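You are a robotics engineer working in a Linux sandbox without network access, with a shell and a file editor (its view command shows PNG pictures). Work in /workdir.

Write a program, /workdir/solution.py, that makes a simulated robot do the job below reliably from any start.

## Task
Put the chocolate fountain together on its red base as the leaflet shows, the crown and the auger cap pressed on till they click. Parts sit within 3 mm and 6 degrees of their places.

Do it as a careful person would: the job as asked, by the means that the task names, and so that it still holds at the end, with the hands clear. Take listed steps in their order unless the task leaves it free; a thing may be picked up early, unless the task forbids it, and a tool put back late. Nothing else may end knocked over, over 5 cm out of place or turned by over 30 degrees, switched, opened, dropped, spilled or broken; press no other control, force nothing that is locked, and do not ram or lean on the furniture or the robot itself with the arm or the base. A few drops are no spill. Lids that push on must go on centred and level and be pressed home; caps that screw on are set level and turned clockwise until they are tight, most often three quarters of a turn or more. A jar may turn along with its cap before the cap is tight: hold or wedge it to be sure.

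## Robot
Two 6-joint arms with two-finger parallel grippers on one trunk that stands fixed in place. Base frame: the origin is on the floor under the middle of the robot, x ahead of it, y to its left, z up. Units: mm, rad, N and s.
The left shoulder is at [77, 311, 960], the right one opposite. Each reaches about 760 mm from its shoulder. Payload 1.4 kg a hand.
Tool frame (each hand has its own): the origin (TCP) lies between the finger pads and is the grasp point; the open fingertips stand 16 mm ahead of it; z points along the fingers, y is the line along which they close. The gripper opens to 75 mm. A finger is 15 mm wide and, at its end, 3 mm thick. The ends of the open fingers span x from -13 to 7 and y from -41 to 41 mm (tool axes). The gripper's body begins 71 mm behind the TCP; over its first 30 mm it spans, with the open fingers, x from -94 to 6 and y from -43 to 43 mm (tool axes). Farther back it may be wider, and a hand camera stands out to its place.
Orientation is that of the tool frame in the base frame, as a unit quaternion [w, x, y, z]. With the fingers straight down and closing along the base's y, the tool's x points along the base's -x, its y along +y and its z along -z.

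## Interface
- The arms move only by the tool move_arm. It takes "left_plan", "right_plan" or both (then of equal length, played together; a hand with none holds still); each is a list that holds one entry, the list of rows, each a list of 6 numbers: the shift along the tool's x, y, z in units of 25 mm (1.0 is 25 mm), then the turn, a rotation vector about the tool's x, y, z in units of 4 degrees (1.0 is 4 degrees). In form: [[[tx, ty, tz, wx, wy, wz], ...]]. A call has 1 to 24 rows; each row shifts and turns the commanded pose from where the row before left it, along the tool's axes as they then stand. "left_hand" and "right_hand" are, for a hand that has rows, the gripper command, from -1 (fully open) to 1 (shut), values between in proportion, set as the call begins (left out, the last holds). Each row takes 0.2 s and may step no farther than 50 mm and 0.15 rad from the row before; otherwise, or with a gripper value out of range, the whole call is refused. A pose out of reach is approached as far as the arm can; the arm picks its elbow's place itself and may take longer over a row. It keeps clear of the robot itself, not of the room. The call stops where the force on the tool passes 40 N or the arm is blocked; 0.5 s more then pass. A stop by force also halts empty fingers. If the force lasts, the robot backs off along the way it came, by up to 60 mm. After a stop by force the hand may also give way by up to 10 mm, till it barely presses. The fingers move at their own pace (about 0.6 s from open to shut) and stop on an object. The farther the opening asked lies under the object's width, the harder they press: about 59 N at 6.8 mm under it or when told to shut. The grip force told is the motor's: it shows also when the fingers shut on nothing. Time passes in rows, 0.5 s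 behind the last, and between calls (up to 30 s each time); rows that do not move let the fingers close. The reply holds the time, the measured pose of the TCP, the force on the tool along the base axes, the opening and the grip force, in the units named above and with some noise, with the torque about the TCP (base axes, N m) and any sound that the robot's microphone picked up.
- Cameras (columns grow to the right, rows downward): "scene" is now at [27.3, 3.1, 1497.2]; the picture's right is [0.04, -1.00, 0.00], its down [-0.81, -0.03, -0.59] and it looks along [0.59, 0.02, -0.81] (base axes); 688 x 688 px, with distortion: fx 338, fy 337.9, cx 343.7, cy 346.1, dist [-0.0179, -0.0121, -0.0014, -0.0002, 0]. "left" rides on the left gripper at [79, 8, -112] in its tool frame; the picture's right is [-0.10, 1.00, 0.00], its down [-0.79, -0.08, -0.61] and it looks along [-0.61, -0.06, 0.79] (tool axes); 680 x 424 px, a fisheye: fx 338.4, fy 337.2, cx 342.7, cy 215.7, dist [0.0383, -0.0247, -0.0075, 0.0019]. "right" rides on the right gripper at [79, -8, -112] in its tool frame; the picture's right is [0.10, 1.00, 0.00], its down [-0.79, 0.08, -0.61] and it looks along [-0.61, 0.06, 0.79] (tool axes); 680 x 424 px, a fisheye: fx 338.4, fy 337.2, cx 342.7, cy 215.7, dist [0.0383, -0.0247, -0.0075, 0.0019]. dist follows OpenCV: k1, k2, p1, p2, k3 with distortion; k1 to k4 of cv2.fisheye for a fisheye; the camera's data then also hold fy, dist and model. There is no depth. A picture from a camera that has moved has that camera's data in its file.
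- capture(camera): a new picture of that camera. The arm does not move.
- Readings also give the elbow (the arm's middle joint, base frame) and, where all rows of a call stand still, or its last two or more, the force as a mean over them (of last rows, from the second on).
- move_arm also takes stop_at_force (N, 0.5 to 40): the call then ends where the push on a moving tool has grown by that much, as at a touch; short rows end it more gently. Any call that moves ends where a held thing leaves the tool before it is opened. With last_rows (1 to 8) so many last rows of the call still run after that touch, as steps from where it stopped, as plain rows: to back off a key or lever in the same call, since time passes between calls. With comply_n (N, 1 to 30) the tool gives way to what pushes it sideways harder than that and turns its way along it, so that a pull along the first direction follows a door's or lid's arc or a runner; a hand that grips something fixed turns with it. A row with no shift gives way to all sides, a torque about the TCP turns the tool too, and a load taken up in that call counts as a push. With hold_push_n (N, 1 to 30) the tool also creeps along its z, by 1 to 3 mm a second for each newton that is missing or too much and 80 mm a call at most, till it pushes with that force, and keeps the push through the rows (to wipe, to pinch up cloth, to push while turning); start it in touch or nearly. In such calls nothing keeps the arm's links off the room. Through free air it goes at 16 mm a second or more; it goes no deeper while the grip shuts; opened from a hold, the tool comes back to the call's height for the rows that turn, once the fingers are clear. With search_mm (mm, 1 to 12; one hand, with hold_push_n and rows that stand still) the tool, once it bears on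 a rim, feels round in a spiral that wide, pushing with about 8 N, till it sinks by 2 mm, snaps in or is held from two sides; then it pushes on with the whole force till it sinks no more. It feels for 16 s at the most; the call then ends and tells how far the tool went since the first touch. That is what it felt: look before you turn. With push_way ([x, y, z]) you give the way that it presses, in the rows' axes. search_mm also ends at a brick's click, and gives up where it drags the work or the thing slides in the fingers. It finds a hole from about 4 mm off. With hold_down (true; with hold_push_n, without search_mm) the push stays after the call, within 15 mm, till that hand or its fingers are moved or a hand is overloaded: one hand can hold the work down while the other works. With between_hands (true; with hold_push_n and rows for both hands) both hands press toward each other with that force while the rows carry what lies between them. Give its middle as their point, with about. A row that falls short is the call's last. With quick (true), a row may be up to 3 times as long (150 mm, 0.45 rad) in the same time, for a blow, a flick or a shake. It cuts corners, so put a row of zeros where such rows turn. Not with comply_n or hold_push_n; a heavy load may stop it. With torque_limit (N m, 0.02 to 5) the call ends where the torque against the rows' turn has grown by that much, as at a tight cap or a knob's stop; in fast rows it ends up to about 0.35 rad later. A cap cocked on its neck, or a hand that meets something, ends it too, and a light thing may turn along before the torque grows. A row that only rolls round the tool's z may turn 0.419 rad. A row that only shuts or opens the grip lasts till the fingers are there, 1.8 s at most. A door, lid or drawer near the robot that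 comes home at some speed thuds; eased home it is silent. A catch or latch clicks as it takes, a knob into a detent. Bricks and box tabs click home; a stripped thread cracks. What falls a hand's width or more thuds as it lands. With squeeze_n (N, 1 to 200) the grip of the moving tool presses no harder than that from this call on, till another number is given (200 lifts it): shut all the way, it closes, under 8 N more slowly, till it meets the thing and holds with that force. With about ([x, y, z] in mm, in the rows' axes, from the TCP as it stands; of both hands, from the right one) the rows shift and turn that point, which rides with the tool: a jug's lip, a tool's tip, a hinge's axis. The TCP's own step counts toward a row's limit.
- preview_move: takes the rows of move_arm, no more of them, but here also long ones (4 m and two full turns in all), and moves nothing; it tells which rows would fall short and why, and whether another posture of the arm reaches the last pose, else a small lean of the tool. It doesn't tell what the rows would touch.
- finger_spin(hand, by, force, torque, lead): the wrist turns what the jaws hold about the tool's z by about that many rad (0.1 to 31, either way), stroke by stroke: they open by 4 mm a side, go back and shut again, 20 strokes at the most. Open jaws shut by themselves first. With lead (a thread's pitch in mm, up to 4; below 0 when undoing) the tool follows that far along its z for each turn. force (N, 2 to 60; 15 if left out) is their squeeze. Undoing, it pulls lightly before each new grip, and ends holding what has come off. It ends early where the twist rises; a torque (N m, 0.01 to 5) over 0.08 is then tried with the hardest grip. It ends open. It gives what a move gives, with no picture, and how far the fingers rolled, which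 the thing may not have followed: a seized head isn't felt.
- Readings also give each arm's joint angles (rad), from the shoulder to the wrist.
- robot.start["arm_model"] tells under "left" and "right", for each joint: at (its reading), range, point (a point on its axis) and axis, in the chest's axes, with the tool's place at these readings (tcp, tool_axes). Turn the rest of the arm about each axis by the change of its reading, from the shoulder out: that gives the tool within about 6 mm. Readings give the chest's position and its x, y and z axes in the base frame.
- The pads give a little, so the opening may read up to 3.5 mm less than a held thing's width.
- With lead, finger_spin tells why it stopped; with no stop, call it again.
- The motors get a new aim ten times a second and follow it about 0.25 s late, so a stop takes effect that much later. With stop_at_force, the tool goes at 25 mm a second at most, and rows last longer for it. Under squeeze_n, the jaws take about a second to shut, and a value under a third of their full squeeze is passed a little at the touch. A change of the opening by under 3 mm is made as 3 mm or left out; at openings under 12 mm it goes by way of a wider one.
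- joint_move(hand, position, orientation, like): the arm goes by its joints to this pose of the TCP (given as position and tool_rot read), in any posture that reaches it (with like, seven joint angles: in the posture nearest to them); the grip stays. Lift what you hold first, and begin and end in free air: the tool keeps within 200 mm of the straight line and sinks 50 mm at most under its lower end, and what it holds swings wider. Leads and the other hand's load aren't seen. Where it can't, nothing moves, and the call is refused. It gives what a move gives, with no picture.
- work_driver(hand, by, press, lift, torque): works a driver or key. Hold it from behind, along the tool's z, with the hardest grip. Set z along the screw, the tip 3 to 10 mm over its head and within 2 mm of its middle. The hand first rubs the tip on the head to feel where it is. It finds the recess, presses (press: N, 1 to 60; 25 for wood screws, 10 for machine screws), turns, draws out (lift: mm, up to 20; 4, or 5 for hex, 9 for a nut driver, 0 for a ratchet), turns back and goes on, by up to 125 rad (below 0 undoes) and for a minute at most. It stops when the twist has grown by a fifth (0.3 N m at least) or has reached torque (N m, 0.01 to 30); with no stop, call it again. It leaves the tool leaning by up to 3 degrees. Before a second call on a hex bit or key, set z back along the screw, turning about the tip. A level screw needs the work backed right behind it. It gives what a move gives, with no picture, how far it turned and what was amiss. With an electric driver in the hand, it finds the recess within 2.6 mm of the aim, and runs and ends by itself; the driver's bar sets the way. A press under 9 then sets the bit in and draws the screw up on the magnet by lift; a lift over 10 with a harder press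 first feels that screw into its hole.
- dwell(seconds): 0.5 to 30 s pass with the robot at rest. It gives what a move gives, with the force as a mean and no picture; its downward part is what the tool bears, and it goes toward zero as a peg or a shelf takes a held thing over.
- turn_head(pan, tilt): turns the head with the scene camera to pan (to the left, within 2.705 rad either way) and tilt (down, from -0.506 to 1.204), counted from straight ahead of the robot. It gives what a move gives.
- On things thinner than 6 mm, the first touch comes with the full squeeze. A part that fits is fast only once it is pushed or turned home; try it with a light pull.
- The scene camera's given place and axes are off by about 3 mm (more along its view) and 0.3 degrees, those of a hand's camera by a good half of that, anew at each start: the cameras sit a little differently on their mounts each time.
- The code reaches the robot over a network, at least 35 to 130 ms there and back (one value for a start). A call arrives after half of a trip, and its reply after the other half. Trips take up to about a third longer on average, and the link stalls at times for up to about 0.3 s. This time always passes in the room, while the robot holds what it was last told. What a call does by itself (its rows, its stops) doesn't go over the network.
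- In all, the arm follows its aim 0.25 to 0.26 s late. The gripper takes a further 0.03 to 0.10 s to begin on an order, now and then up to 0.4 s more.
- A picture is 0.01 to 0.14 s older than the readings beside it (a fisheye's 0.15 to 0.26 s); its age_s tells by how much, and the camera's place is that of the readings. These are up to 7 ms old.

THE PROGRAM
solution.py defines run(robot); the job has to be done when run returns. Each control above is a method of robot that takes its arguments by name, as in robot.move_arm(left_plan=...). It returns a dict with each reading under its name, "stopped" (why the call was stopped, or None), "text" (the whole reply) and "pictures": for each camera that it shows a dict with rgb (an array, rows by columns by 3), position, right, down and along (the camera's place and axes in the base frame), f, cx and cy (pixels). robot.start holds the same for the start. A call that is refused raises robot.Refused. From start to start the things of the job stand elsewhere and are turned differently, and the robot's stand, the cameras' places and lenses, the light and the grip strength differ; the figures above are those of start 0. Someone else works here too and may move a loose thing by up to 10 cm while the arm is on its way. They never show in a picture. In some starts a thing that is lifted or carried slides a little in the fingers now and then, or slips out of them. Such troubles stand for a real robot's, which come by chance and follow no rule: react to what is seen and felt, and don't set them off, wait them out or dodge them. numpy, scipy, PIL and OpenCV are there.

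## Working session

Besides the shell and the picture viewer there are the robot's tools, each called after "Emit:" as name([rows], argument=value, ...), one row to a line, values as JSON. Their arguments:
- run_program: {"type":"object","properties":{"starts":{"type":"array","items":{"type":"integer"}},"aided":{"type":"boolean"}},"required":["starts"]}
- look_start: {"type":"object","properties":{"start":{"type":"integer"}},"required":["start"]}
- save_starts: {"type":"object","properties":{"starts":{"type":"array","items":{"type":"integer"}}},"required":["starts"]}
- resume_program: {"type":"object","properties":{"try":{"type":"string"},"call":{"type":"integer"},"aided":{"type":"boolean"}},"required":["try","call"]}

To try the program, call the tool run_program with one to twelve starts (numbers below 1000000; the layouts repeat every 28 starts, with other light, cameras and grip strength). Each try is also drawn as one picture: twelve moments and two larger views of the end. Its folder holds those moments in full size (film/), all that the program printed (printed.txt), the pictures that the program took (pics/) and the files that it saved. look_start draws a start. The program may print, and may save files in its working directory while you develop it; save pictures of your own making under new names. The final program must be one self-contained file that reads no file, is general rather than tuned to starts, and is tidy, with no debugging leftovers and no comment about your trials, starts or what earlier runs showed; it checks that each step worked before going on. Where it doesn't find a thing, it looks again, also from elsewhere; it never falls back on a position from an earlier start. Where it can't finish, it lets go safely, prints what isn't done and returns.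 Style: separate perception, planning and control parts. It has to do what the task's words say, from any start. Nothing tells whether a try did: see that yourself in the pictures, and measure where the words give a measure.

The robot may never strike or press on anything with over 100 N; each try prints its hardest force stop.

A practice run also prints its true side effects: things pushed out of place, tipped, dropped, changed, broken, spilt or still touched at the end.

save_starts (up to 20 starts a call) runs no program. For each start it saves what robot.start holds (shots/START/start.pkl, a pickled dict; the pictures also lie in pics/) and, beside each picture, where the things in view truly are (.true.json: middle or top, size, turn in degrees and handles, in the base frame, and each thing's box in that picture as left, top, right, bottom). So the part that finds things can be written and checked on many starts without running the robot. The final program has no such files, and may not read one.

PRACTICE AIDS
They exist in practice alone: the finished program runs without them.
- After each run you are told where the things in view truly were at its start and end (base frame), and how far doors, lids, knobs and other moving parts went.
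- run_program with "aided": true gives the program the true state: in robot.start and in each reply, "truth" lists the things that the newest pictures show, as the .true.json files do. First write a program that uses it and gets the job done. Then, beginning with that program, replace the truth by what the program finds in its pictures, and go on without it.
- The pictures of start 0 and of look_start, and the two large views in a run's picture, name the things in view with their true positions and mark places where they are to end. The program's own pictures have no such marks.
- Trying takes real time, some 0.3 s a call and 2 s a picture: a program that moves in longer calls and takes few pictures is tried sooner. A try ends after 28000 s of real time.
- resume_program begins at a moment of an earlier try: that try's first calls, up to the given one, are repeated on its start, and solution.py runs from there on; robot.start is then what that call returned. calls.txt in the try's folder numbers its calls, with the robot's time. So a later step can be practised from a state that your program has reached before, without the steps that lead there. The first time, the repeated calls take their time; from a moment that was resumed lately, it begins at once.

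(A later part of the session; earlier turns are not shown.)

Emit:
run_program(starts=[110,111,112,113,114,115,116,117,118,119,120,121])

```text
start 110: the program ran to its end; ended at 935 s after 697 calls; force stops 0; side effects: none; picture: runs/042_start110/film.png
truly, at the start (base frame, mm): fountain base middle [503.0, -19.0, 772.0], turned 178.0 degrees; fountain basin middle [483.0, 172.0, 745.0], turned -98.0 degrees; fountain auger middle [516.0, -152.0, 819.0], turned -127.0 degrees; fountain tower middle [466.0, -286.0, 797.0], turned 14.0 degrees; large tier middle [301.0, 168.0, 743.0], turned -155.0 degrees; tier spacer middle [287.0, 21.0, 738.0], turned -163.0 degrees; medium tier middle [379.0, -176.0, 743.0], turned -165.0 degrees; tier spacer middle [323.0, -65.0, 738.0], turned -107.0 degrees; small tier middle [368.0, 21.0, 743.0], turned -82.0 degrees; fountain crown middle [372.0, -284.0, 742.0], turned 137.0 degrees; peg stand middle [516.0, -152.0, 741.0], turned -127.0 degrees; pump spring middle [350.0, 333.0, 768.0], turned -90.0 degrees; pump plunger middle [460.0, 313.0, 774.0], turned -90.0 degrees; small parts board middle [350.0, 363.0, 742.0], turned -90.0 degrees; valve ball middle [350.0, 393.0, 749.0], turned -90.0 degrees; pump barrel middle [550.0, 312.0, 794.0], turned -90.0 degrees
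truly, at the end (base frame, mm): fountain base middle [503.0, -19.0, 772.0], turned 178.0 degrees; fountain basin middle [503.0, -19.0, 803.0], turned -96.0 degrees; fountain tower middle [504.0, -18.0, 869.0], turned 84.0 degrees; large tier middle [503.0, -19.0, 849.0], turned -174.0 degrees; medium tier middle [503.0, -18.0, 880.0], turned -158.0 degrees; small tier middle [504.0, -18.0, 911.0], turned -70.0 degrees; fountain crown middle [504.0, -18.0, 938.0], turned 132.0 degrees; auger cap middle [503.0, -19.0, 961.0], turned -165.0 degrees; valve ball middle [350.0, 393.0, 749.0], turned -90.0 degrees; pump spring middle [350.0, 333.0, 768.0], turned -90.0 degrees; sauce crock middle [460.0, 523.0, 782.0], turned -90.0 degrees; small parts board middle [350.0, 363.0, 742.0], turned -90.0 degrees; green tea towel middle [427.0, -508.0, 747.0], its own corners [[406.0, -419.0, 731.0], [365.0, -475.0, 731.0], [500.0, -587.0, 731.0], [525.0, -461.0, 732.0]], 27% lying open; pump plunger middle [460.0, 313.0, 774.0], turned -90.0 degrees; spout head middle [488.0, 397.0, 747.0], turned -90.0 degrees; pump barrel middle [550.0, 312.0, 794.0], turned -90.0 degrees
All parts are mounted.

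start 111: the program ran to its end; ended at 896 s after 701 calls; force stops 0; side effects: none; picture: runs/042_start111/film.png
truly, at the start (base frame, mm): fountain base middle [459.0, 82.0, 772.0], turned -109.0 degrees; fountain basin middle [529.0, 273.0, 745.0], turned -90.0 degrees; fountain auger middle [635.0, -155.0, 819.0], turned -76.0 degrees; fountain tower middle [519.0, -233.0, 797.0], turned 151.0 degrees; large tier middle [362.0, 303.0, 743.0], turned -1.0 degrees; tier spacer middle [314.0, 79.0, 738.0], turned 92.0 degrees; medium tier middle [486.0, -74.0, 743.0], turned -87.0 degrees; tier spacer middle [264.0, -91.0, 738.0], turned -38.0 degrees; small tier middle [364.0, -193.0, 743.0], turned -46.0 degrees; fountain crown middle [356.0, -89.0, 742.0], turned 104.0 degrees; auger cap middle [562.0, -143.0, 742.0], turned 105.0 degrees; green tea towel middle [427.0, -408.0, 747.0], its own corners [[406.0, -319.0, 731.0], [365.0, -375.0, 731.0], [500.0, -486.0, 731.0], [525.0, -361.0, 732.0]], 27% lying open; pump spring middle [350.0, 433.0, 768.0], turned -90.0 degrees; pump plunger middle [460.0, 413.0, 774.0], turned -90.0 degrees; small parts board middle [350.0, 463.0, 742.0], turned -90.0 degrees; pump barrel middle [550.0, 413.0, 794.0], turned -90.0 degrees
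truly, at the end (base frame, mm): fountain base middle [459.0, 82.0, 772.0], turned -109.0 degrees; fountain basin middle [459.0, 83.0, 803.0], turned -142.0 degrees; fountain auger middle [458.0, 82.0, 881.0], turned -26.0 degrees; fountain tower middle [459.0, 83.0, 869.0], turned 158.0 degrees; large tier middle [459.0, 82.0, 849.0], turned -10.0 degrees; medium tier middle [459.0, 83.0, 880.0], turned -100.0 degrees; small tier middle [459.0, 82.0, 911.0], turned -27.0 degrees; fountain crown middle [459.0, 83.0, 938.0], turned 117.0 degrees; auger cap middle [458.0, 82.0, 961.0], turned 63.0 degrees; pump spring middle [350.0, 433.0, 768.0], turned -90.0 degrees; valve ball middle [350.0, 493.0, 749.0], turned -90.0 degrees; small parts board middle [350.0, 463.0, 742.0], turned -90.0 degrees; pump plunger middle [460.0, 413.0, 774.0], turned -90.0 degrees; green tea towel middle [427.0, -408.0, 747.0], its own corners [[406.0, -319.0, 731.0], [365.0, -375.0, 731.0], [500.0, -486.0, 731.0], [525.0, -361.0, 732.0]], 27% lying open; pump barrel middle [550.0, 413.0, 794.0], turned -90.0 degrees; sauce crock middle [460.0, 623.0, 782.0], turned -90.0 degrees
All parts are mounted.

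start 112: the program ran to its end; ended at 920 s after 755 calls; force stops 0; side effects: none; picture: runs/042_start112/film.png
truly, at the start (base frame, mm): fountain base middle [582.0, 61.0, 772.0], turned -101.0 degrees; fountain basin middle [559.0, 255.0, 745.0], turned -88.0 degrees; fountain auger middle [600.0, -78.0, 819.0], turned -84.0 degrees; fountain tower middle [480.0, -79.0, 797.0], turned 113.0 degrees; large tier middle [377.0, 243.0, 743.0], turned 34.0 degrees; tier spacer middle [404.0, 116.0, 738.0], turned -105.0 degrees; medium tier middle [545.0, -193.0, 743.0], turned -179.0 degrees; tier spacer middle [338.0, -17.0, 738.0], turned 156.0 degrees; small tier middle [335.0, -162.0, 743.0], turned -55.0 degrees; fountain crown middle [442.0, -187.0, 742.0], turned 10.0 degrees; auger cap middle [428.0, -13.0, 742.0], turned -23.0 degrees; pump spring middle [400.0, 433.0, 768.0], turned -90.0 degrees; green tea towel middle [477.0, -408.0, 747.0], its own corners [[456.0, -319.0, 731.0], [415.0, -375.0, 731.0], [550.0, -486.0, 731.0], [575.0, -361.0, 732.0]], 27% lying open; peg stand middle [600.0, -78.0, 741.0], turned -84.0 degrees; pump plunger middle [510.0, 413.0, 774.0], turned -90.0 degrees; small parts board middle [400.0, 463.0, 742.0], turned -90.0 degrees
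truly, at the end (base frame, mm): fountain base middle [582.0, 61.0, 772.0], turned -101.0 degrees; fountain basin middle [583.0, 61.0, 803.0], turned -124.0 degrees; fountain auger middle [583.0, 61.0, 881.0], turned -75.0 degrees; fountain tower middle [583.0, 61.0, 869.0], turned 116.0 degrees; large tier middle [583.0, 61.0, 849.0], turned 11.0 degrees; medium tier middle [584.0, 61.0, 880.0], turned -178.0 degrees; small tier middle [583.0, 61.0, 911.0], turned -35.0 degrees; fountain crown middle [583.0, 61.0, 938.0], turned -1.0 degrees; auger cap middle [583.0, 61.0, 961.0], turned -31.0 degrees; pump spring middle [400.0, 433.0, 768.0], turned -90.0 degrees; valve ball middle [400.0, 493.0, 749.0], turned -90.0 degrees; small parts board middle [400.0, 463.0, 742.0], turned -90.0 degrees; green tea towel middle [477.0, -408.0, 747.0], its own corners [[456.0, -319.0, 731.0], [415.0, -375.0, 731.0], [550.0, -486.0, 731.0], [575.0, -361.0, 732.0]], 27% lying open; pump plunger middle [510.0, 413.0, 774.0], turned -90.0 degrees; sauce crock middle [510.0, 623.0, 782.0], turned -90.0 degrees; pump barrel middle [600.0, 413.0, 794.0], turned -90.0 degrees
All parts are mounted.

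start 113: the program ran to its end; ended at 987 s after 747 calls; force stops 0; side effects: none; picture: runs/042_start113/film.png
truly, at the start (base frame, mm): fountain base middle [502.0, 25.0, 772.0], turned -86.0 degrees; fountain basin middle [575.0, 226.0, 745.0], turned -82.0 degrees; fountain auger middle [605.0, -212.0, 819.0], turned -119.0 degrees; fountain tower middle [530.0, -245.0, 797.0], turned -2.0 degrees; large tier middle [392.0, 224.0, 743.0], turned 147.0 degrees; tier spacer middle [323.0, 100.0, 738.0], turned 22.0 degrees; medium tier middle [499.0, -133.0, 743.0], turned -91.0 degrees; tier spacer middle [385.0, -3.0, 738.0], turned -90.0 degrees; small tier middle [366.0, -193.0, 743.0], turned 174.0 degrees; fountain crown middle [360.0, -92.0, 742.0], turned 106.0 degrees; auger cap middle [617.0, -19.0, 742.0], turned -55.0 degrees; green tea towel middle [477.0, -458.0, 747.0], its own corners [[456.0, -369.0, 731.0], [415.0, -425.0, 731.0], [550.0, -536.0, 731.0], [575.0, -411.0, 732.0]], 27% lying open; pump spring middle [400.0, 383.0, 768.0], turned -90.0 degrees; pump plunger middle [510.0, 363.0, 774.0], turned -90.0 degrees; small parts board middle [400.0, 413.0, 742.0], turned -90.0 degrees; valve ball middle [400.0, 443.0, 749.0], turned -90.0 degrees
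truly, at the end (base frame, mm): fountain base middle [502.0, 26.0, 772.0], turned -86.0 degrees; fountain basin middle [503.0, 26.0, 803.0], turned -106.0 degrees; fountain auger middle [502.0, 26.0, 881.0], turned -62.0 degrees; fountain tower middle [503.0, 26.0, 869.0], turned 36.0 degrees; large tier middle [502.0, 26.0, 849.0], turned 165.0 degrees; medium tier middle [503.0, 26.0, 880.0], turned -132.0 degrees; small tier middle [502.0, 26.0, 911.0], turned -180.0 degrees; fountain crown middle [503.0, 26.0, 938.0], turned 101.0 degrees; auger cap middle [502.0, 26.0, 961.0], turned -111.0 degrees; pump spring middle [400.0, 383.0, 768.0], turned -90.0 degrees; valve ball middle [400.0, 443.0, 749.0], turned -90.0 degrees; small parts board middle [400.0, 413.0, 742.0], turned -90.0 degrees; green tea towel middle [477.0, -458.0, 747.0], its own corners [[456.0, -369.0, 731.0], [415.0, -425.0, 731.0], [550.0, -536.0, 731.0], [575.0, -411.0, 732.0]], 27% lying open; pump plunger middle [510.0, 363.0, 774.0], turned -90.0 degrees; sauce crock middle [510.0, 573.0, 782.0], turned -90.0 degrees; spout head middle [538.0, 448.0, 747.0], turned -90.0 degrees
All parts are mounted.

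start 114: the program ran to its end; ended at 911 s after 702 calls; force stops 0; side effects: none; picture: runs/042_start114/film.png
truly, at the start (base frame, mm): fountain base middle [520.0, 83.0, 772.0], turned -85.0 degrees; fountain basin middle [554.0, 277.0, 745.0], turned -83.0 degrees; fountain auger middle [661.0, -187.0, 819.0], turned -102.0 degrees; fountain tower middle [453.0, -170.0, 797.0], turned 24.0 degrees; large tier middle [353.0, 279.0, 743.0], turned -48.0 degrees; tier spacer middle [355.0, -95.0, 738.0], turned -84.0 degrees; medium tier middle [524.0, -75.0, 743.0], turned -7.0 degrees; tier spacer middle [386.0, 121.0, 738.0], turned -62.0 degrees; small tier middle [346.0, -187.0, 743.0], turned 151.0 degrees; fountain crown middle [424.0, -39.0, 742.0], turned 3.0 degrees; auger cap middle [609.0, -63.0, 742.0], turned 50.0 degrees; pump spring middle [400.0, 433.0, 768.0], turned -90.0 degrees; pump plunger middle [510.0, 413.0, 774.0], turned -90.0 degrees; small parts board middle [400.0, 463.0, 742.0], turned -90.0 degrees; green tea towel middle [477.0, -408.0, 747.0], its own corners [[456.0, -319.0, 731.0], [415.0, -375.0, 731.0], [550.0, -487.0, 731.0], [575.0, -361.0, 732.0]], 27% lying open; valve ball middle [400.0, 493.0, 749.0], turned -90.0 degrees
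truly, at the end (base frame, mm): fountain base middle [520.0, 83.0, 772.0], turned -85.0 degrees; fountain basin middle [520.0, 84.0, 803.0], turned -131.0 degrees; fountain auger middle [520.0, 83.0, 881.0], turned -61.0 degrees; fountain tower middle [520.0, 84.0, 869.0], turned 37.0 degrees; large tier middle [519.0, 83.0, 849.0], turned -54.0 degrees; medium tier middle [520.0, 84.0, 880.0], turned 17.0 degrees; small tier middle [520.0, 84.0, 912.0], turned 168.0 degrees; fountain crown middle [520.0, 84.0, 938.0], turned -27.0 degrees; auger cap middle [520.0, 83.0, 961.0], turned 85.0 degrees; pump spring middle [400.0, 433.0, 768.0], turned -90.0 degrees; valve ball middle [400.0, 493.0, 749.0], turned -90.0 degrees; small parts board middle [400.0, 463.0, 742.0], turned -90.0 degrees; green tea towel middle [477.0, -408.0, 747.0], its own corners [[456.0, -319.0, 731.0], [415.0, -375.0, 731.0], [550.0, -487.0, 731.0], [575.0, -361.0, 732.0]], 27% lying open; pump plunger middle [510.0, 413.0, 774.0], turned -90.0 degrees; sauce crock middle [510.0, 623.0, 782.0], turned -90.0 degrees; pump barrel middle [600.0, 412.0, 794.0], turned -90.0 degrees
Trouble: the spacer is not where it was
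All parts are mounted.

start 115: the program ran to its end; ended at 878 s after 688 calls; force stops 0; side effects: none; picture: runs/042_start115/film.png
truly, at the start (base frame, mm): fountain base middle [520.0, 85.0, 772.0], turned -99.0 degrees; fountain basin middle [520.0, 269.0, 745.0], turned -90.0 degrees; fountain auger middle [589.0, -133.0, 819.0], turned -77.0 degrees; fountain tower middle [491.0, -154.0, 797.0], turned 77.0 degrees; large tier middle [343.0, 281.0, 743.0], turned -58.0 degrees; tier spacer middle [340.0, 88.0, 738.0], turned 5.0 degrees; medium tier middle [478.0, -62.0, 743.0], turned 86.0 degrees; tier spacer middle [294.0, -36.0, 738.0], turned 131.0 degrees; small tier middle [280.0, -154.0, 743.0], turned 95.0 degrees; fountain crown middle [379.0, -20.0, 742.0], turned -14.0 degrees; auger cap middle [358.0, -145.0, 742.0], turned -82.0 degrees; peg stand middle [589.0, -133.0, 741.0], turned -77.0 degrees; green tea towel middle [427.0, -408.0, 747.0], its own corners [[406.0, -319.0, 731.0], [365.0, -375.0, 731.0], [500.0, -486.0, 731.0], [525.0, -361.0, 732.0]], 27% lying open; pump spring middle [350.0, 433.0, 768.0], turned -90.0 degrees; pump plunger middle [460.0, 413.0, 774.0], turned -90.0 degrees; small parts board middle [350.0, 463.0, 742.0], turned -90.0 degrees
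truly, at the end (base frame, mm): fountain base middle [520.0, 85.0, 772.0], turned -99.0 degrees; fountain basin middle [520.0, 86.0, 803.0], turned -154.0 degrees; fountain auger middle [519.0, 86.0, 881.0], turned -59.0 degrees; fountain tower middle [520.0, 87.0, 869.0], turned 89.0 degrees; large tier middle [520.0, 86.0, 849.0], turned -70.0 degrees; medium tier middle [519.0, 87.0, 880.0], turned 86.0 degrees; small tier middle [520.0, 86.0, 912.0], turned 131.0 degrees; fountain crown middle [520.0, 87.0, 938.0], turned -19.0 degrees; auger cap middle [519.0, 86.0, 961.0], turned -94.0 degrees; pump spring middle [350.0, 433.0, 768.0], turned -90.0 degrees; valve ball middle [350.0, 493.0, 749.0], turned -90.0 degrees; small parts board middle [350.0, 463.0, 742.0], turned -90.0 degrees; green tea towel middle [427.0, -408.0, 747.0], its own corners [[406.0, -319.0, 731.0], [365.0, -375.0, 731.0], [500.0, -486.0, 731.0], [525.0, -361.0, 732.0]], 27% lying open; pump plunger middle [460.0, 413.0, 774.0], turned -90.0 degrees; pump barrel middle [550.0, 413.0, 794.0], turned -90.0 degrees; sauce crock middle [460.0, 623.0, 782.0], turned -90.0 degrees
All parts are mounted.

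start 116: the program ran to its end; ended at 895 s after 737 calls; force stops 0; side effects: none; picture: runs/042_start116/film.png
truly, at the start (base frame, mm): fountain base middle [487.0, -75.0, 772.0], turned -89.0 degrees; fountain basin middle [535.0, 109.0, 745.0], turned -95.0 degrees; fountain auger middle [544.0, -338.0, 819.0], turned -76.0 degrees; fountain tower middle [597.0, -128.0, 797.0], turned 90.0 degrees; large tier middle [324.0, 85.0, 743.0], turned -87.0 degrees; tier spacer middle [388.0, 192.0, 738.0], turned 82.0 degrees; medium tier middle [475.0, -230.0, 743.0], turned -88.0 degrees; tier spacer middle [280.0, -184.0, 738.0], turned 68.0 degrees; small tier middle [363.0, -279.0, 743.0], turned -87.0 degrees; fountain crown middle [363.0, -186.0, 742.0], turned -6.0 degrees; auger cap middle [464.0, -365.0, 742.0], turned 177.0 degrees; pump spring middle [350.0, 283.0, 768.0], turned -90.0 degrees; pump plunger middle [460.0, 263.0, 774.0], turned -90.0 degrees; small parts board middle [350.0, 313.0, 742.0], turned -90.0 degrees; green tea towel middle [427.0, -558.0, 747.0], its own corners [[406.0, -469.0, 731.0], [365.0, -525.0, 731.0], [500.0, -636.0, 731.0], [525.0, -511.0, 732.0]], 27% lying open; peg stand middle [544.0, -338.0, 741.0], turned -76.0 degrees
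truly, at the end (base frame, mm): fountain base middle [487.0, -75.0, 772.0], turned -89.0 degrees; fountain basin middle [488.0, -75.0, 803.0], turned -90.0 degrees; fountain auger middle [488.0, -75.0, 880.0], turned -30.0 degrees; fountain tower middle [487.0, -75.0, 869.0], turned 44.0 degrees; large tier middle [487.0, -75.0, 849.0], turned -105.0 degrees; medium tier middle [488.0, -75.0, 880.0], turned -104.0 degrees; small tier middle [488.0, -75.0, 911.0], turned -75.0 degrees; fountain crown middle [487.0, -75.0, 938.0], turned -31.0 degrees; auger cap middle [488.0, -75.0, 960.0], turned -100.0 degrees; sauce crock middle [460.0, 473.0, 782.0], turned -90.0 degrees; valve ball middle [350.0, 343.0, 749.0], turned -90.0 degrees; pump spring middle [350.0, 283.0, 768.0], turned -90.0 degrees; small parts board middle [350.0, 313.0, 742.0], turned -90.0 degrees; green tea towel middle [427.0, -558.0, 747.0], its own corners [[406.0, -469.0, 731.0], [365.0, -525.0, 731.0], [500.0, -636.0, 731.0], [525.0, -511.0, 732.0]], 27% lying open; spout head middle [488.0, 348.0, 747.0], turned -90.0 degrees; pump plunger middle [460.0, 263.0, 774.0], turned -90.0 degrees
All parts are mounted.

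start 117: the program ran to its end; ended at 865 s after 671 calls; force stops 0; side effects: none; picture: runs/042_start117/film.png
truly, at the start (base frame, mm): fountain base middle [559.0, 71.0, 772.0], turned 24.0 degrees; fountain basin middle [566.0, 265.0, 745.0], turned -91.0 degrees; fountain auger middle [692.0, -176.0, 819.0], turned -86.0 degrees; fountain tower middle [546.0, -184.0, 797.0], turned -85.0 degrees; large tier middle [387.0, 302.0, 743.0], turned 45.0 degrees; tier spacer middle [356.0, -141.0, 738.0], turned 20.0 degrees; medium tier middle [533.0, -86.0, 743.0], turned -91.0 degrees; tier spacer middle [369.0, 43.0, 738.0], turned 115.0 degrees; small tier middle [457.0, -192.0, 743.0], turned 32.0 degrees; fountain crown middle [389.0, -51.0, 742.0], turned -74.0 degrees; auger cap middle [451.0, -51.0, 742.0], turned 10.0 degrees; green tea towel middle [477.0, -408.0, 747.0], its own corners [[456.0, -319.0, 731.0], [415.0, -375.0, 731.0], [550.0, -487.0, 731.0], [575.0, -361.0, 732.0]], 27% lying open; pump spring middle [400.0, 433.0, 768.0], turned -90.0 degrees; pump plunger middle [510.0, 413.0, 774.0], turned -90.0 degrees; small parts board middle [400.0, 463.0, 742.0], turned -90.0 degrees
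truly, at the end (base frame, mm): fountain base middle [559.0, 71.0, 772.0], turned 24.0 degrees; fountain basin middle [560.0, 71.0, 803.0], turned -150.0 degrees; fountain auger middle [559.0, 71.0, 881.0], turned -64.0 degrees; fountain tower middle [560.0, 71.0, 869.0], turned -72.0 degrees; large tier middle [560.0, 72.0, 849.0], turned 33.0 degrees; medium tier middle [560.0, 71.0, 880.0], turned -78.0 degrees; small tier middle [560.0, 71.0, 912.0], turned 21.0 degrees; fountain crown middle [560.0, 71.0, 938.0], turned -85.0 degrees; auger cap middle [559.0, 71.0, 961.0], turned -14.0 degrees; pump spring middle [400.0, 433.0, 768.0], turned -90.0 degrees; valve ball middle [400.0, 493.0, 749.0], turned -90.0 degrees; small parts board middle [400.0, 463.0, 742.0], turned -90.0 degrees; green tea towel middle [477.0, -408.0, 747.0], its own corners [[456.0, -319.0, 731.0], [415.0, -375.0, 731.0], [550.0, -487.0, 731.0], [575.0, -361.0, 732.0]], 27% lying open; pump plunger middle [510.0, 413.0, 774.0], turned -90.0 degrees; sauce crock middle [510.0, 623.0, 782.0], turned -90.0 degrees; pump barrel middle [600.0, 412.0, 794.0], turned -90.0 degrees
All parts are mounted.

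start 118: the program ran to its end; ended at 842 s after 651 calls; force stops 0; side effects: none; picture: runs/042_start118/film.png
truly, at the start (base frame, mm): fountain base middle [577.0, -71.0, 772.0], turned -71.0 degrees; fountain basin middle [583.0, 136.0, 745.0], turned -96.0 degrees; fountain auger middle [651.0, -242.0, 819.0], turned -105.0 degrees; fountain tower middle [353.0, -73.0, 797.0], turned -22.0 degrees; large tier middle [394.0, 126.0, 743.0], turned -30.0 degrees; tier spacer middle [419.0, -1.0, 738.0], turned -168.0 degrees; medium tier middle [501.0, -235.0, 743.0], turned -82.0 degrees; tier spacer middle [369.0, -231.0, 738.0], turned 4.0 degrees; small tier middle [465.0, -336.0, 743.0], turned -87.0 degrees; fountain crown middle [435.0, -107.0, 742.0], turned -79.0 degrees; auger cap middle [564.0, -336.0, 742.0], turned 162.0 degrees; valve ball middle [400.0, 343.0, 749.0], turned -90.0 degrees; pump spring middle [400.0, 283.0, 768.0], turned -90.0 degrees; small parts board middle [400.0, 313.0, 742.0], turned -90.0 degrees; sauce crock middle [510.0, 473.0, 782.0], turned -90.0 degrees; pump plunger middle [510.0, 263.0, 774.0], turned -90.0 degrees
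truly, at the end (base frame, mm): fountain base middle [577.0, -71.0, 772.0], turned -71.0 degrees; fountain basin middle [577.0, -70.0, 803.0], turned -129.0 degrees; fountain auger middle [577.0, -71.0, 881.0], turned -75.0 degrees; fountain tower middle [577.0, -71.0, 869.0], turned -4.0 degrees; large tier middle [577.0, -71.0, 849.0], turned -48.0 degrees; medium tier middle [576.0, -71.0, 880.0], turned -63.0 degrees; small tier middle [577.0, -70.0, 911.0], turned -15.0 degrees; fountain crown middle [577.0, -71.0, 938.0], turned -61.0 degrees; auger cap middle [577.0, -70.0, 961.0], turned -132.0 degrees; valve ball middle [400.0, 343.0, 749.0], turned -90.0 degrees; pump spring middle [400.0, 283.0, 768.0], turned -90.0 degrees; sauce crock middle [510.0, 473.0, 782.0], turned -90.0 degrees; small parts board middle [400.0, 313.0, 742.0], turned -90.0 degrees; green tea towel middle [477.0, -558.0, 747.0], its own corners [[456.0, -469.0, 731.0], [415.0, -525.0, 731.0], [550.0, -637.0, 731.0], [575.0, -511.0, 732.0]], 27% lying open; pump plunger middle [510.0, 263.0, 774.0], turned -90.0 degrees; spout head middle [538.0, 347.0, 747.0], turned -90.0 degrees
All parts are mounted.

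start 119: the program ran to its end; ended at 894 s after 702 calls; force stops 0; side effects: none; picture: runs/042_start119/film.png
truly, at the start (base frame, mm): fountain base middle [546.0, 128.0, 772.0], turned -94.0 degrees; fountain basin middle [580.0, 317.0, 745.0], turned -90.0 degrees; fountain auger middle [611.0, -127.0, 819.0], turned -76.0 degrees; fountain tower middle [348.0, 14.0, 797.0], turned -24.0 degrees; large tier middle [404.0, 371.0, 743.0], turned 95.0 degrees; tier spacer middle [432.0, 264.0, 738.0], turned -159.0 degrees; medium tier middle [500.0, -35.0, 743.0], turned 113.0 degrees; tier spacer middle [412.0, 140.0, 738.0], turned 84.0 degrees; small tier middle [375.0, -100.0, 743.0], turned 100.0 degrees; fountain crown middle [341.0, 237.0, 742.0], turned -159.0 degrees; auger cap middle [405.0, 2.0, 742.0], turned 90.0 degrees; pump spring middle [400.0, 483.0, 768.0], turned -90.0 degrees; valve ball middle [400.0, 543.0, 749.0], turned -90.0 degrees; small parts board middle [400.0, 513.0, 742.0], turned -90.0 degrees; pump plunger middle [510.0, 463.0, 774.0], turned -90.0 degrees; sauce crock middle [510.0, 673.0, 782.0], turned -90.0 degrees
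truly, at the end (base frame, mm): fountain base middle [547.0, 128.0, 772.0], turned -94.0 degrees; fountain basin middle [547.0, 128.0, 803.0], turned -90.0 degrees; fountain auger middle [547.0, 128.0, 881.0], turned -38.0 degrees; fountain tower middle [547.0, 128.0, 869.0], turned 18.0 degrees; large tier middle [547.0, 128.0, 849.0], turned 30.0 degrees; medium tier middle [547.0, 128.0, 880.0], turned 113.0 degrees; small tier middle [547.0, 128.0, 912.0], turned 112.0 degrees; fountain crown middle [547.0, 128.0, 938.0], turned 105.0 degrees; auger cap middle [547.0, 128.0, 961.0], turned 81.0 degrees; pump spring middle [400.0, 483.0, 768.0], turned -90.0 degrees; valve ball middle [400.0, 543.0, 749.0], turned -90.0 degrees; small parts board middle [400.0, 513.0, 742.0], turned -90.0 degrees; pump plunger middle [510.0, 463.0, 774.0], turned -90.0 degrees; green tea towel middle [477.0, -358.0, 747.0], its own corners [[456.0, -269.0, 731.0], [415.0, -325.0, 731.0], [550.0, -437.0, 731.0], [575.0, -311.0, 732.0]], 27% lying open; pump barrel middle [600.0, 462.0, 794.0], turned -90.0 degrees; spout head middle [538.0, 547.0, 747.0], turned -90.0 degrees
All parts are mounted.

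start 120: the program ran to its end; ended at 884 s after 689 calls; force stops 0; side effects: none; picture: runs/042_start120/film.png
truly, at the start (base frame, mm): fountain base middle [530.0, 85.0, 772.0], turned -99.0 degrees; fountain basin middle [530.0, 267.0, 745.0], turned -90.0 degrees; fountain auger middle [650.0, -123.0, 819.0], turned -79.0 degrees; fountain tower middle [512.0, -205.0, 797.0], turned -115.0 degrees; large tier middle [350.0, 283.0, 743.0], turned 30.0 degrees; tier spacer middle [387.0, 113.0, 738.0], turned 160.0 degrees; medium tier middle [487.0, -93.0, 743.0], turned -76.0 degrees; tier spacer middle [383.0, 41.0, 738.0], turned 110.0 degrees; small tier middle [336.0, -179.0, 743.0], turned 5.0 degrees; fountain crown middle [334.0, -71.0, 742.0], turned -105.0 degrees; auger cap middle [299.0, 127.0, 742.0], turned 137.0 degrees; green tea towel middle [427.0, -408.0, 747.0], its own corners [[406.0, -319.0, 731.0], [365.0, -375.0, 731.0], [500.0, -487.0, 731.0], [525.0, -361.0, 732.0]], 27% lying open; pump spring middle [350.0, 433.0, 768.0], turned -90.0 degrees; pump plunger middle [460.0, 413.0, 774.0], turned -90.0 degrees; small parts board middle [350.0, 463.0, 742.0], turned -90.0 degrees; pump barrel middle [550.0, 412.0, 794.0], turned -90.0 degrees
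truly, at the end (base frame, mm): fountain base middle [530.0, 85.0, 772.0], turned -99.0 degrees; fountain basin middle [530.0, 85.0, 803.0], turned -102.0 degrees; fountain auger middle [530.0, 85.0, 881.0], turned -29.0 degrees; fountain tower middle [530.0, 86.0, 869.0], turned -105.0 degrees; large tier middle [530.0, 85.0, 849.0], turned 38.0 degrees; medium tier middle [530.0, 84.0, 880.0], turned -74.0 degrees; small tier middle [530.0, 85.0, 912.0], turned 19.0 degrees; fountain crown middle [530.0, 86.0, 938.0], turned -104.0 degrees; auger cap middle [530.0, 85.0, 961.0], turned 166.0 degrees; pump spring middle [350.0, 433.0, 768.0], turned -90.0 degrees; valve ball middle [350.0, 493.0, 749.0], turned -90.0 degrees; small parts board middle [350.0, 463.0, 742.0], turned -90.0 degrees; green tea towel middle [427.0, -408.0, 747.0], its own corners [[406.0, -319.0, 731.0], [365.0, -375.0, 731.0], [500.0, -487.0, 731.0], [525.0, -361.0, 732.0]], 27% lying open; pump plunger middle [460.0, 413.0, 774.0], turned -90.0 degrees; pump barrel middle [550.0, 412.0, 794.0], turned -90.0 degrees; sauce crock middle [460.0, 623.0, 782.0], turned -90.0 degrees
Trouble: the spacer is not where it was
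All parts are mounted.

start 121: the program ran to its end; ended at 878 s after 668 calls; force stops 0; side effects: none; picture: runs/042_start121/film.png
truly, at the start (base frame, mm): fountain base middle [487.0, 82.0, 772.0], turned 14.0 degrees; fountain basin middle [521.0, 275.0, 745.0], turned -83.0 degrees; fountain auger middle [585.0, -118.0, 819.0], turned -92.0 degrees; fountain tower middle [511.0, -158.0, 797.0], turned -17.0 degrees; large tier middle [329.0, 311.0, 743.0], turned -104.0 degrees; tier spacer middle [295.0, 116.0, 738.0], turned -133.0 degrees; medium tier middle [475.0, -67.0, 743.0], turned -90.0 degrees; tier spacer middle [326.0, -169.0, 738.0], turned 7.0 degrees; small tier middle [410.0, -175.0, 743.0], turned -165.0 degrees; fountain crown middle [379.0, -71.0, 742.0], turned -73.0 degrees; auger cap middle [369.0, 120.0, 742.0], turned -66.0 degrees; pump spring middle [350.0, 433.0, 768.0], turned -90.0 degrees; green tea towel middle [427.0, -408.0, 747.0], its own corners [[406.0, -319.0, 731.0], [365.0, -375.0, 731.0], [500.0, -486.0, 731.0], [525.0, -361.0, 732.0]], 27% lying open; pump plunger middle [460.0, 413.0, 774.0], turned -90.0 degrees; small parts board middle [350.0, 463.0, 742.0], turned -90.0 degrees; pump barrel middle [550.0, 413.0, 794.0], turned -90.0 degrees
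truly, at the end (base frame, mm): fountain base middle [487.0, 82.0, 772.0], turned 14.0 degrees; fountain basin middle [487.0, 82.0, 803.0], turned -131.0 degrees; fountain auger middle [486.0, 82.0, 881.0], turned -93.0 degrees; fountain tower middle [487.0, 83.0, 869.0], turned -11.0 degrees; large tier middle [486.0, 83.0, 849.0], turned -110.0 degrees; medium tier middle [487.0, 83.0, 880.0], turned -137.0 degrees; small tier middle [486.0, 82.0, 911.0], turned -159.0 degrees; fountain crown middle [487.0, 83.0, 938.0], turned -67.0 degrees; auger cap middle [486.0, 82.0, 961.0], turned -79.0 degrees; pump spring middle [350.0, 433.0, 768.0], turned -90.0 degrees; valve ball middle [350.0, 493.0, 749.0], turned -90.0 degrees; small parts board middle [350.0, 463.0, 742.0], turned -90.0 degrees; green tea towel middle [427.0, -408.0, 747.0], its own corners [[406.0, -319.0, 731.0], [365.0, -375.0, 731.0], [500.0, -486.0, 731.0], [525.0, -361.0, 732.0]], 27% lying open; pump plunger middle [460.0, 413.0, 774.0], turned -90.0 degrees; pump barrel middle [550.0, 413.0, 794.0], turned -90.0 degrees; sauce crock middle [460.0, 623.0, 782.0], turned -90.0 degrees
Trouble: the cap is not where it was
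All parts are mounted.
```

```bash
cd /workdir; cp solution.py dev/final_042.py; cp -r src dev/src_042; ls runs/042_start116/film
```

```text
00_0s.png
01_38s.png
02_91s.png
03_126s.png
04_180s.png
05_245s.png
06_362s.png
07_479s.png
08_580s.png
09_678s.png
10_801s.png
11_895s.png
```

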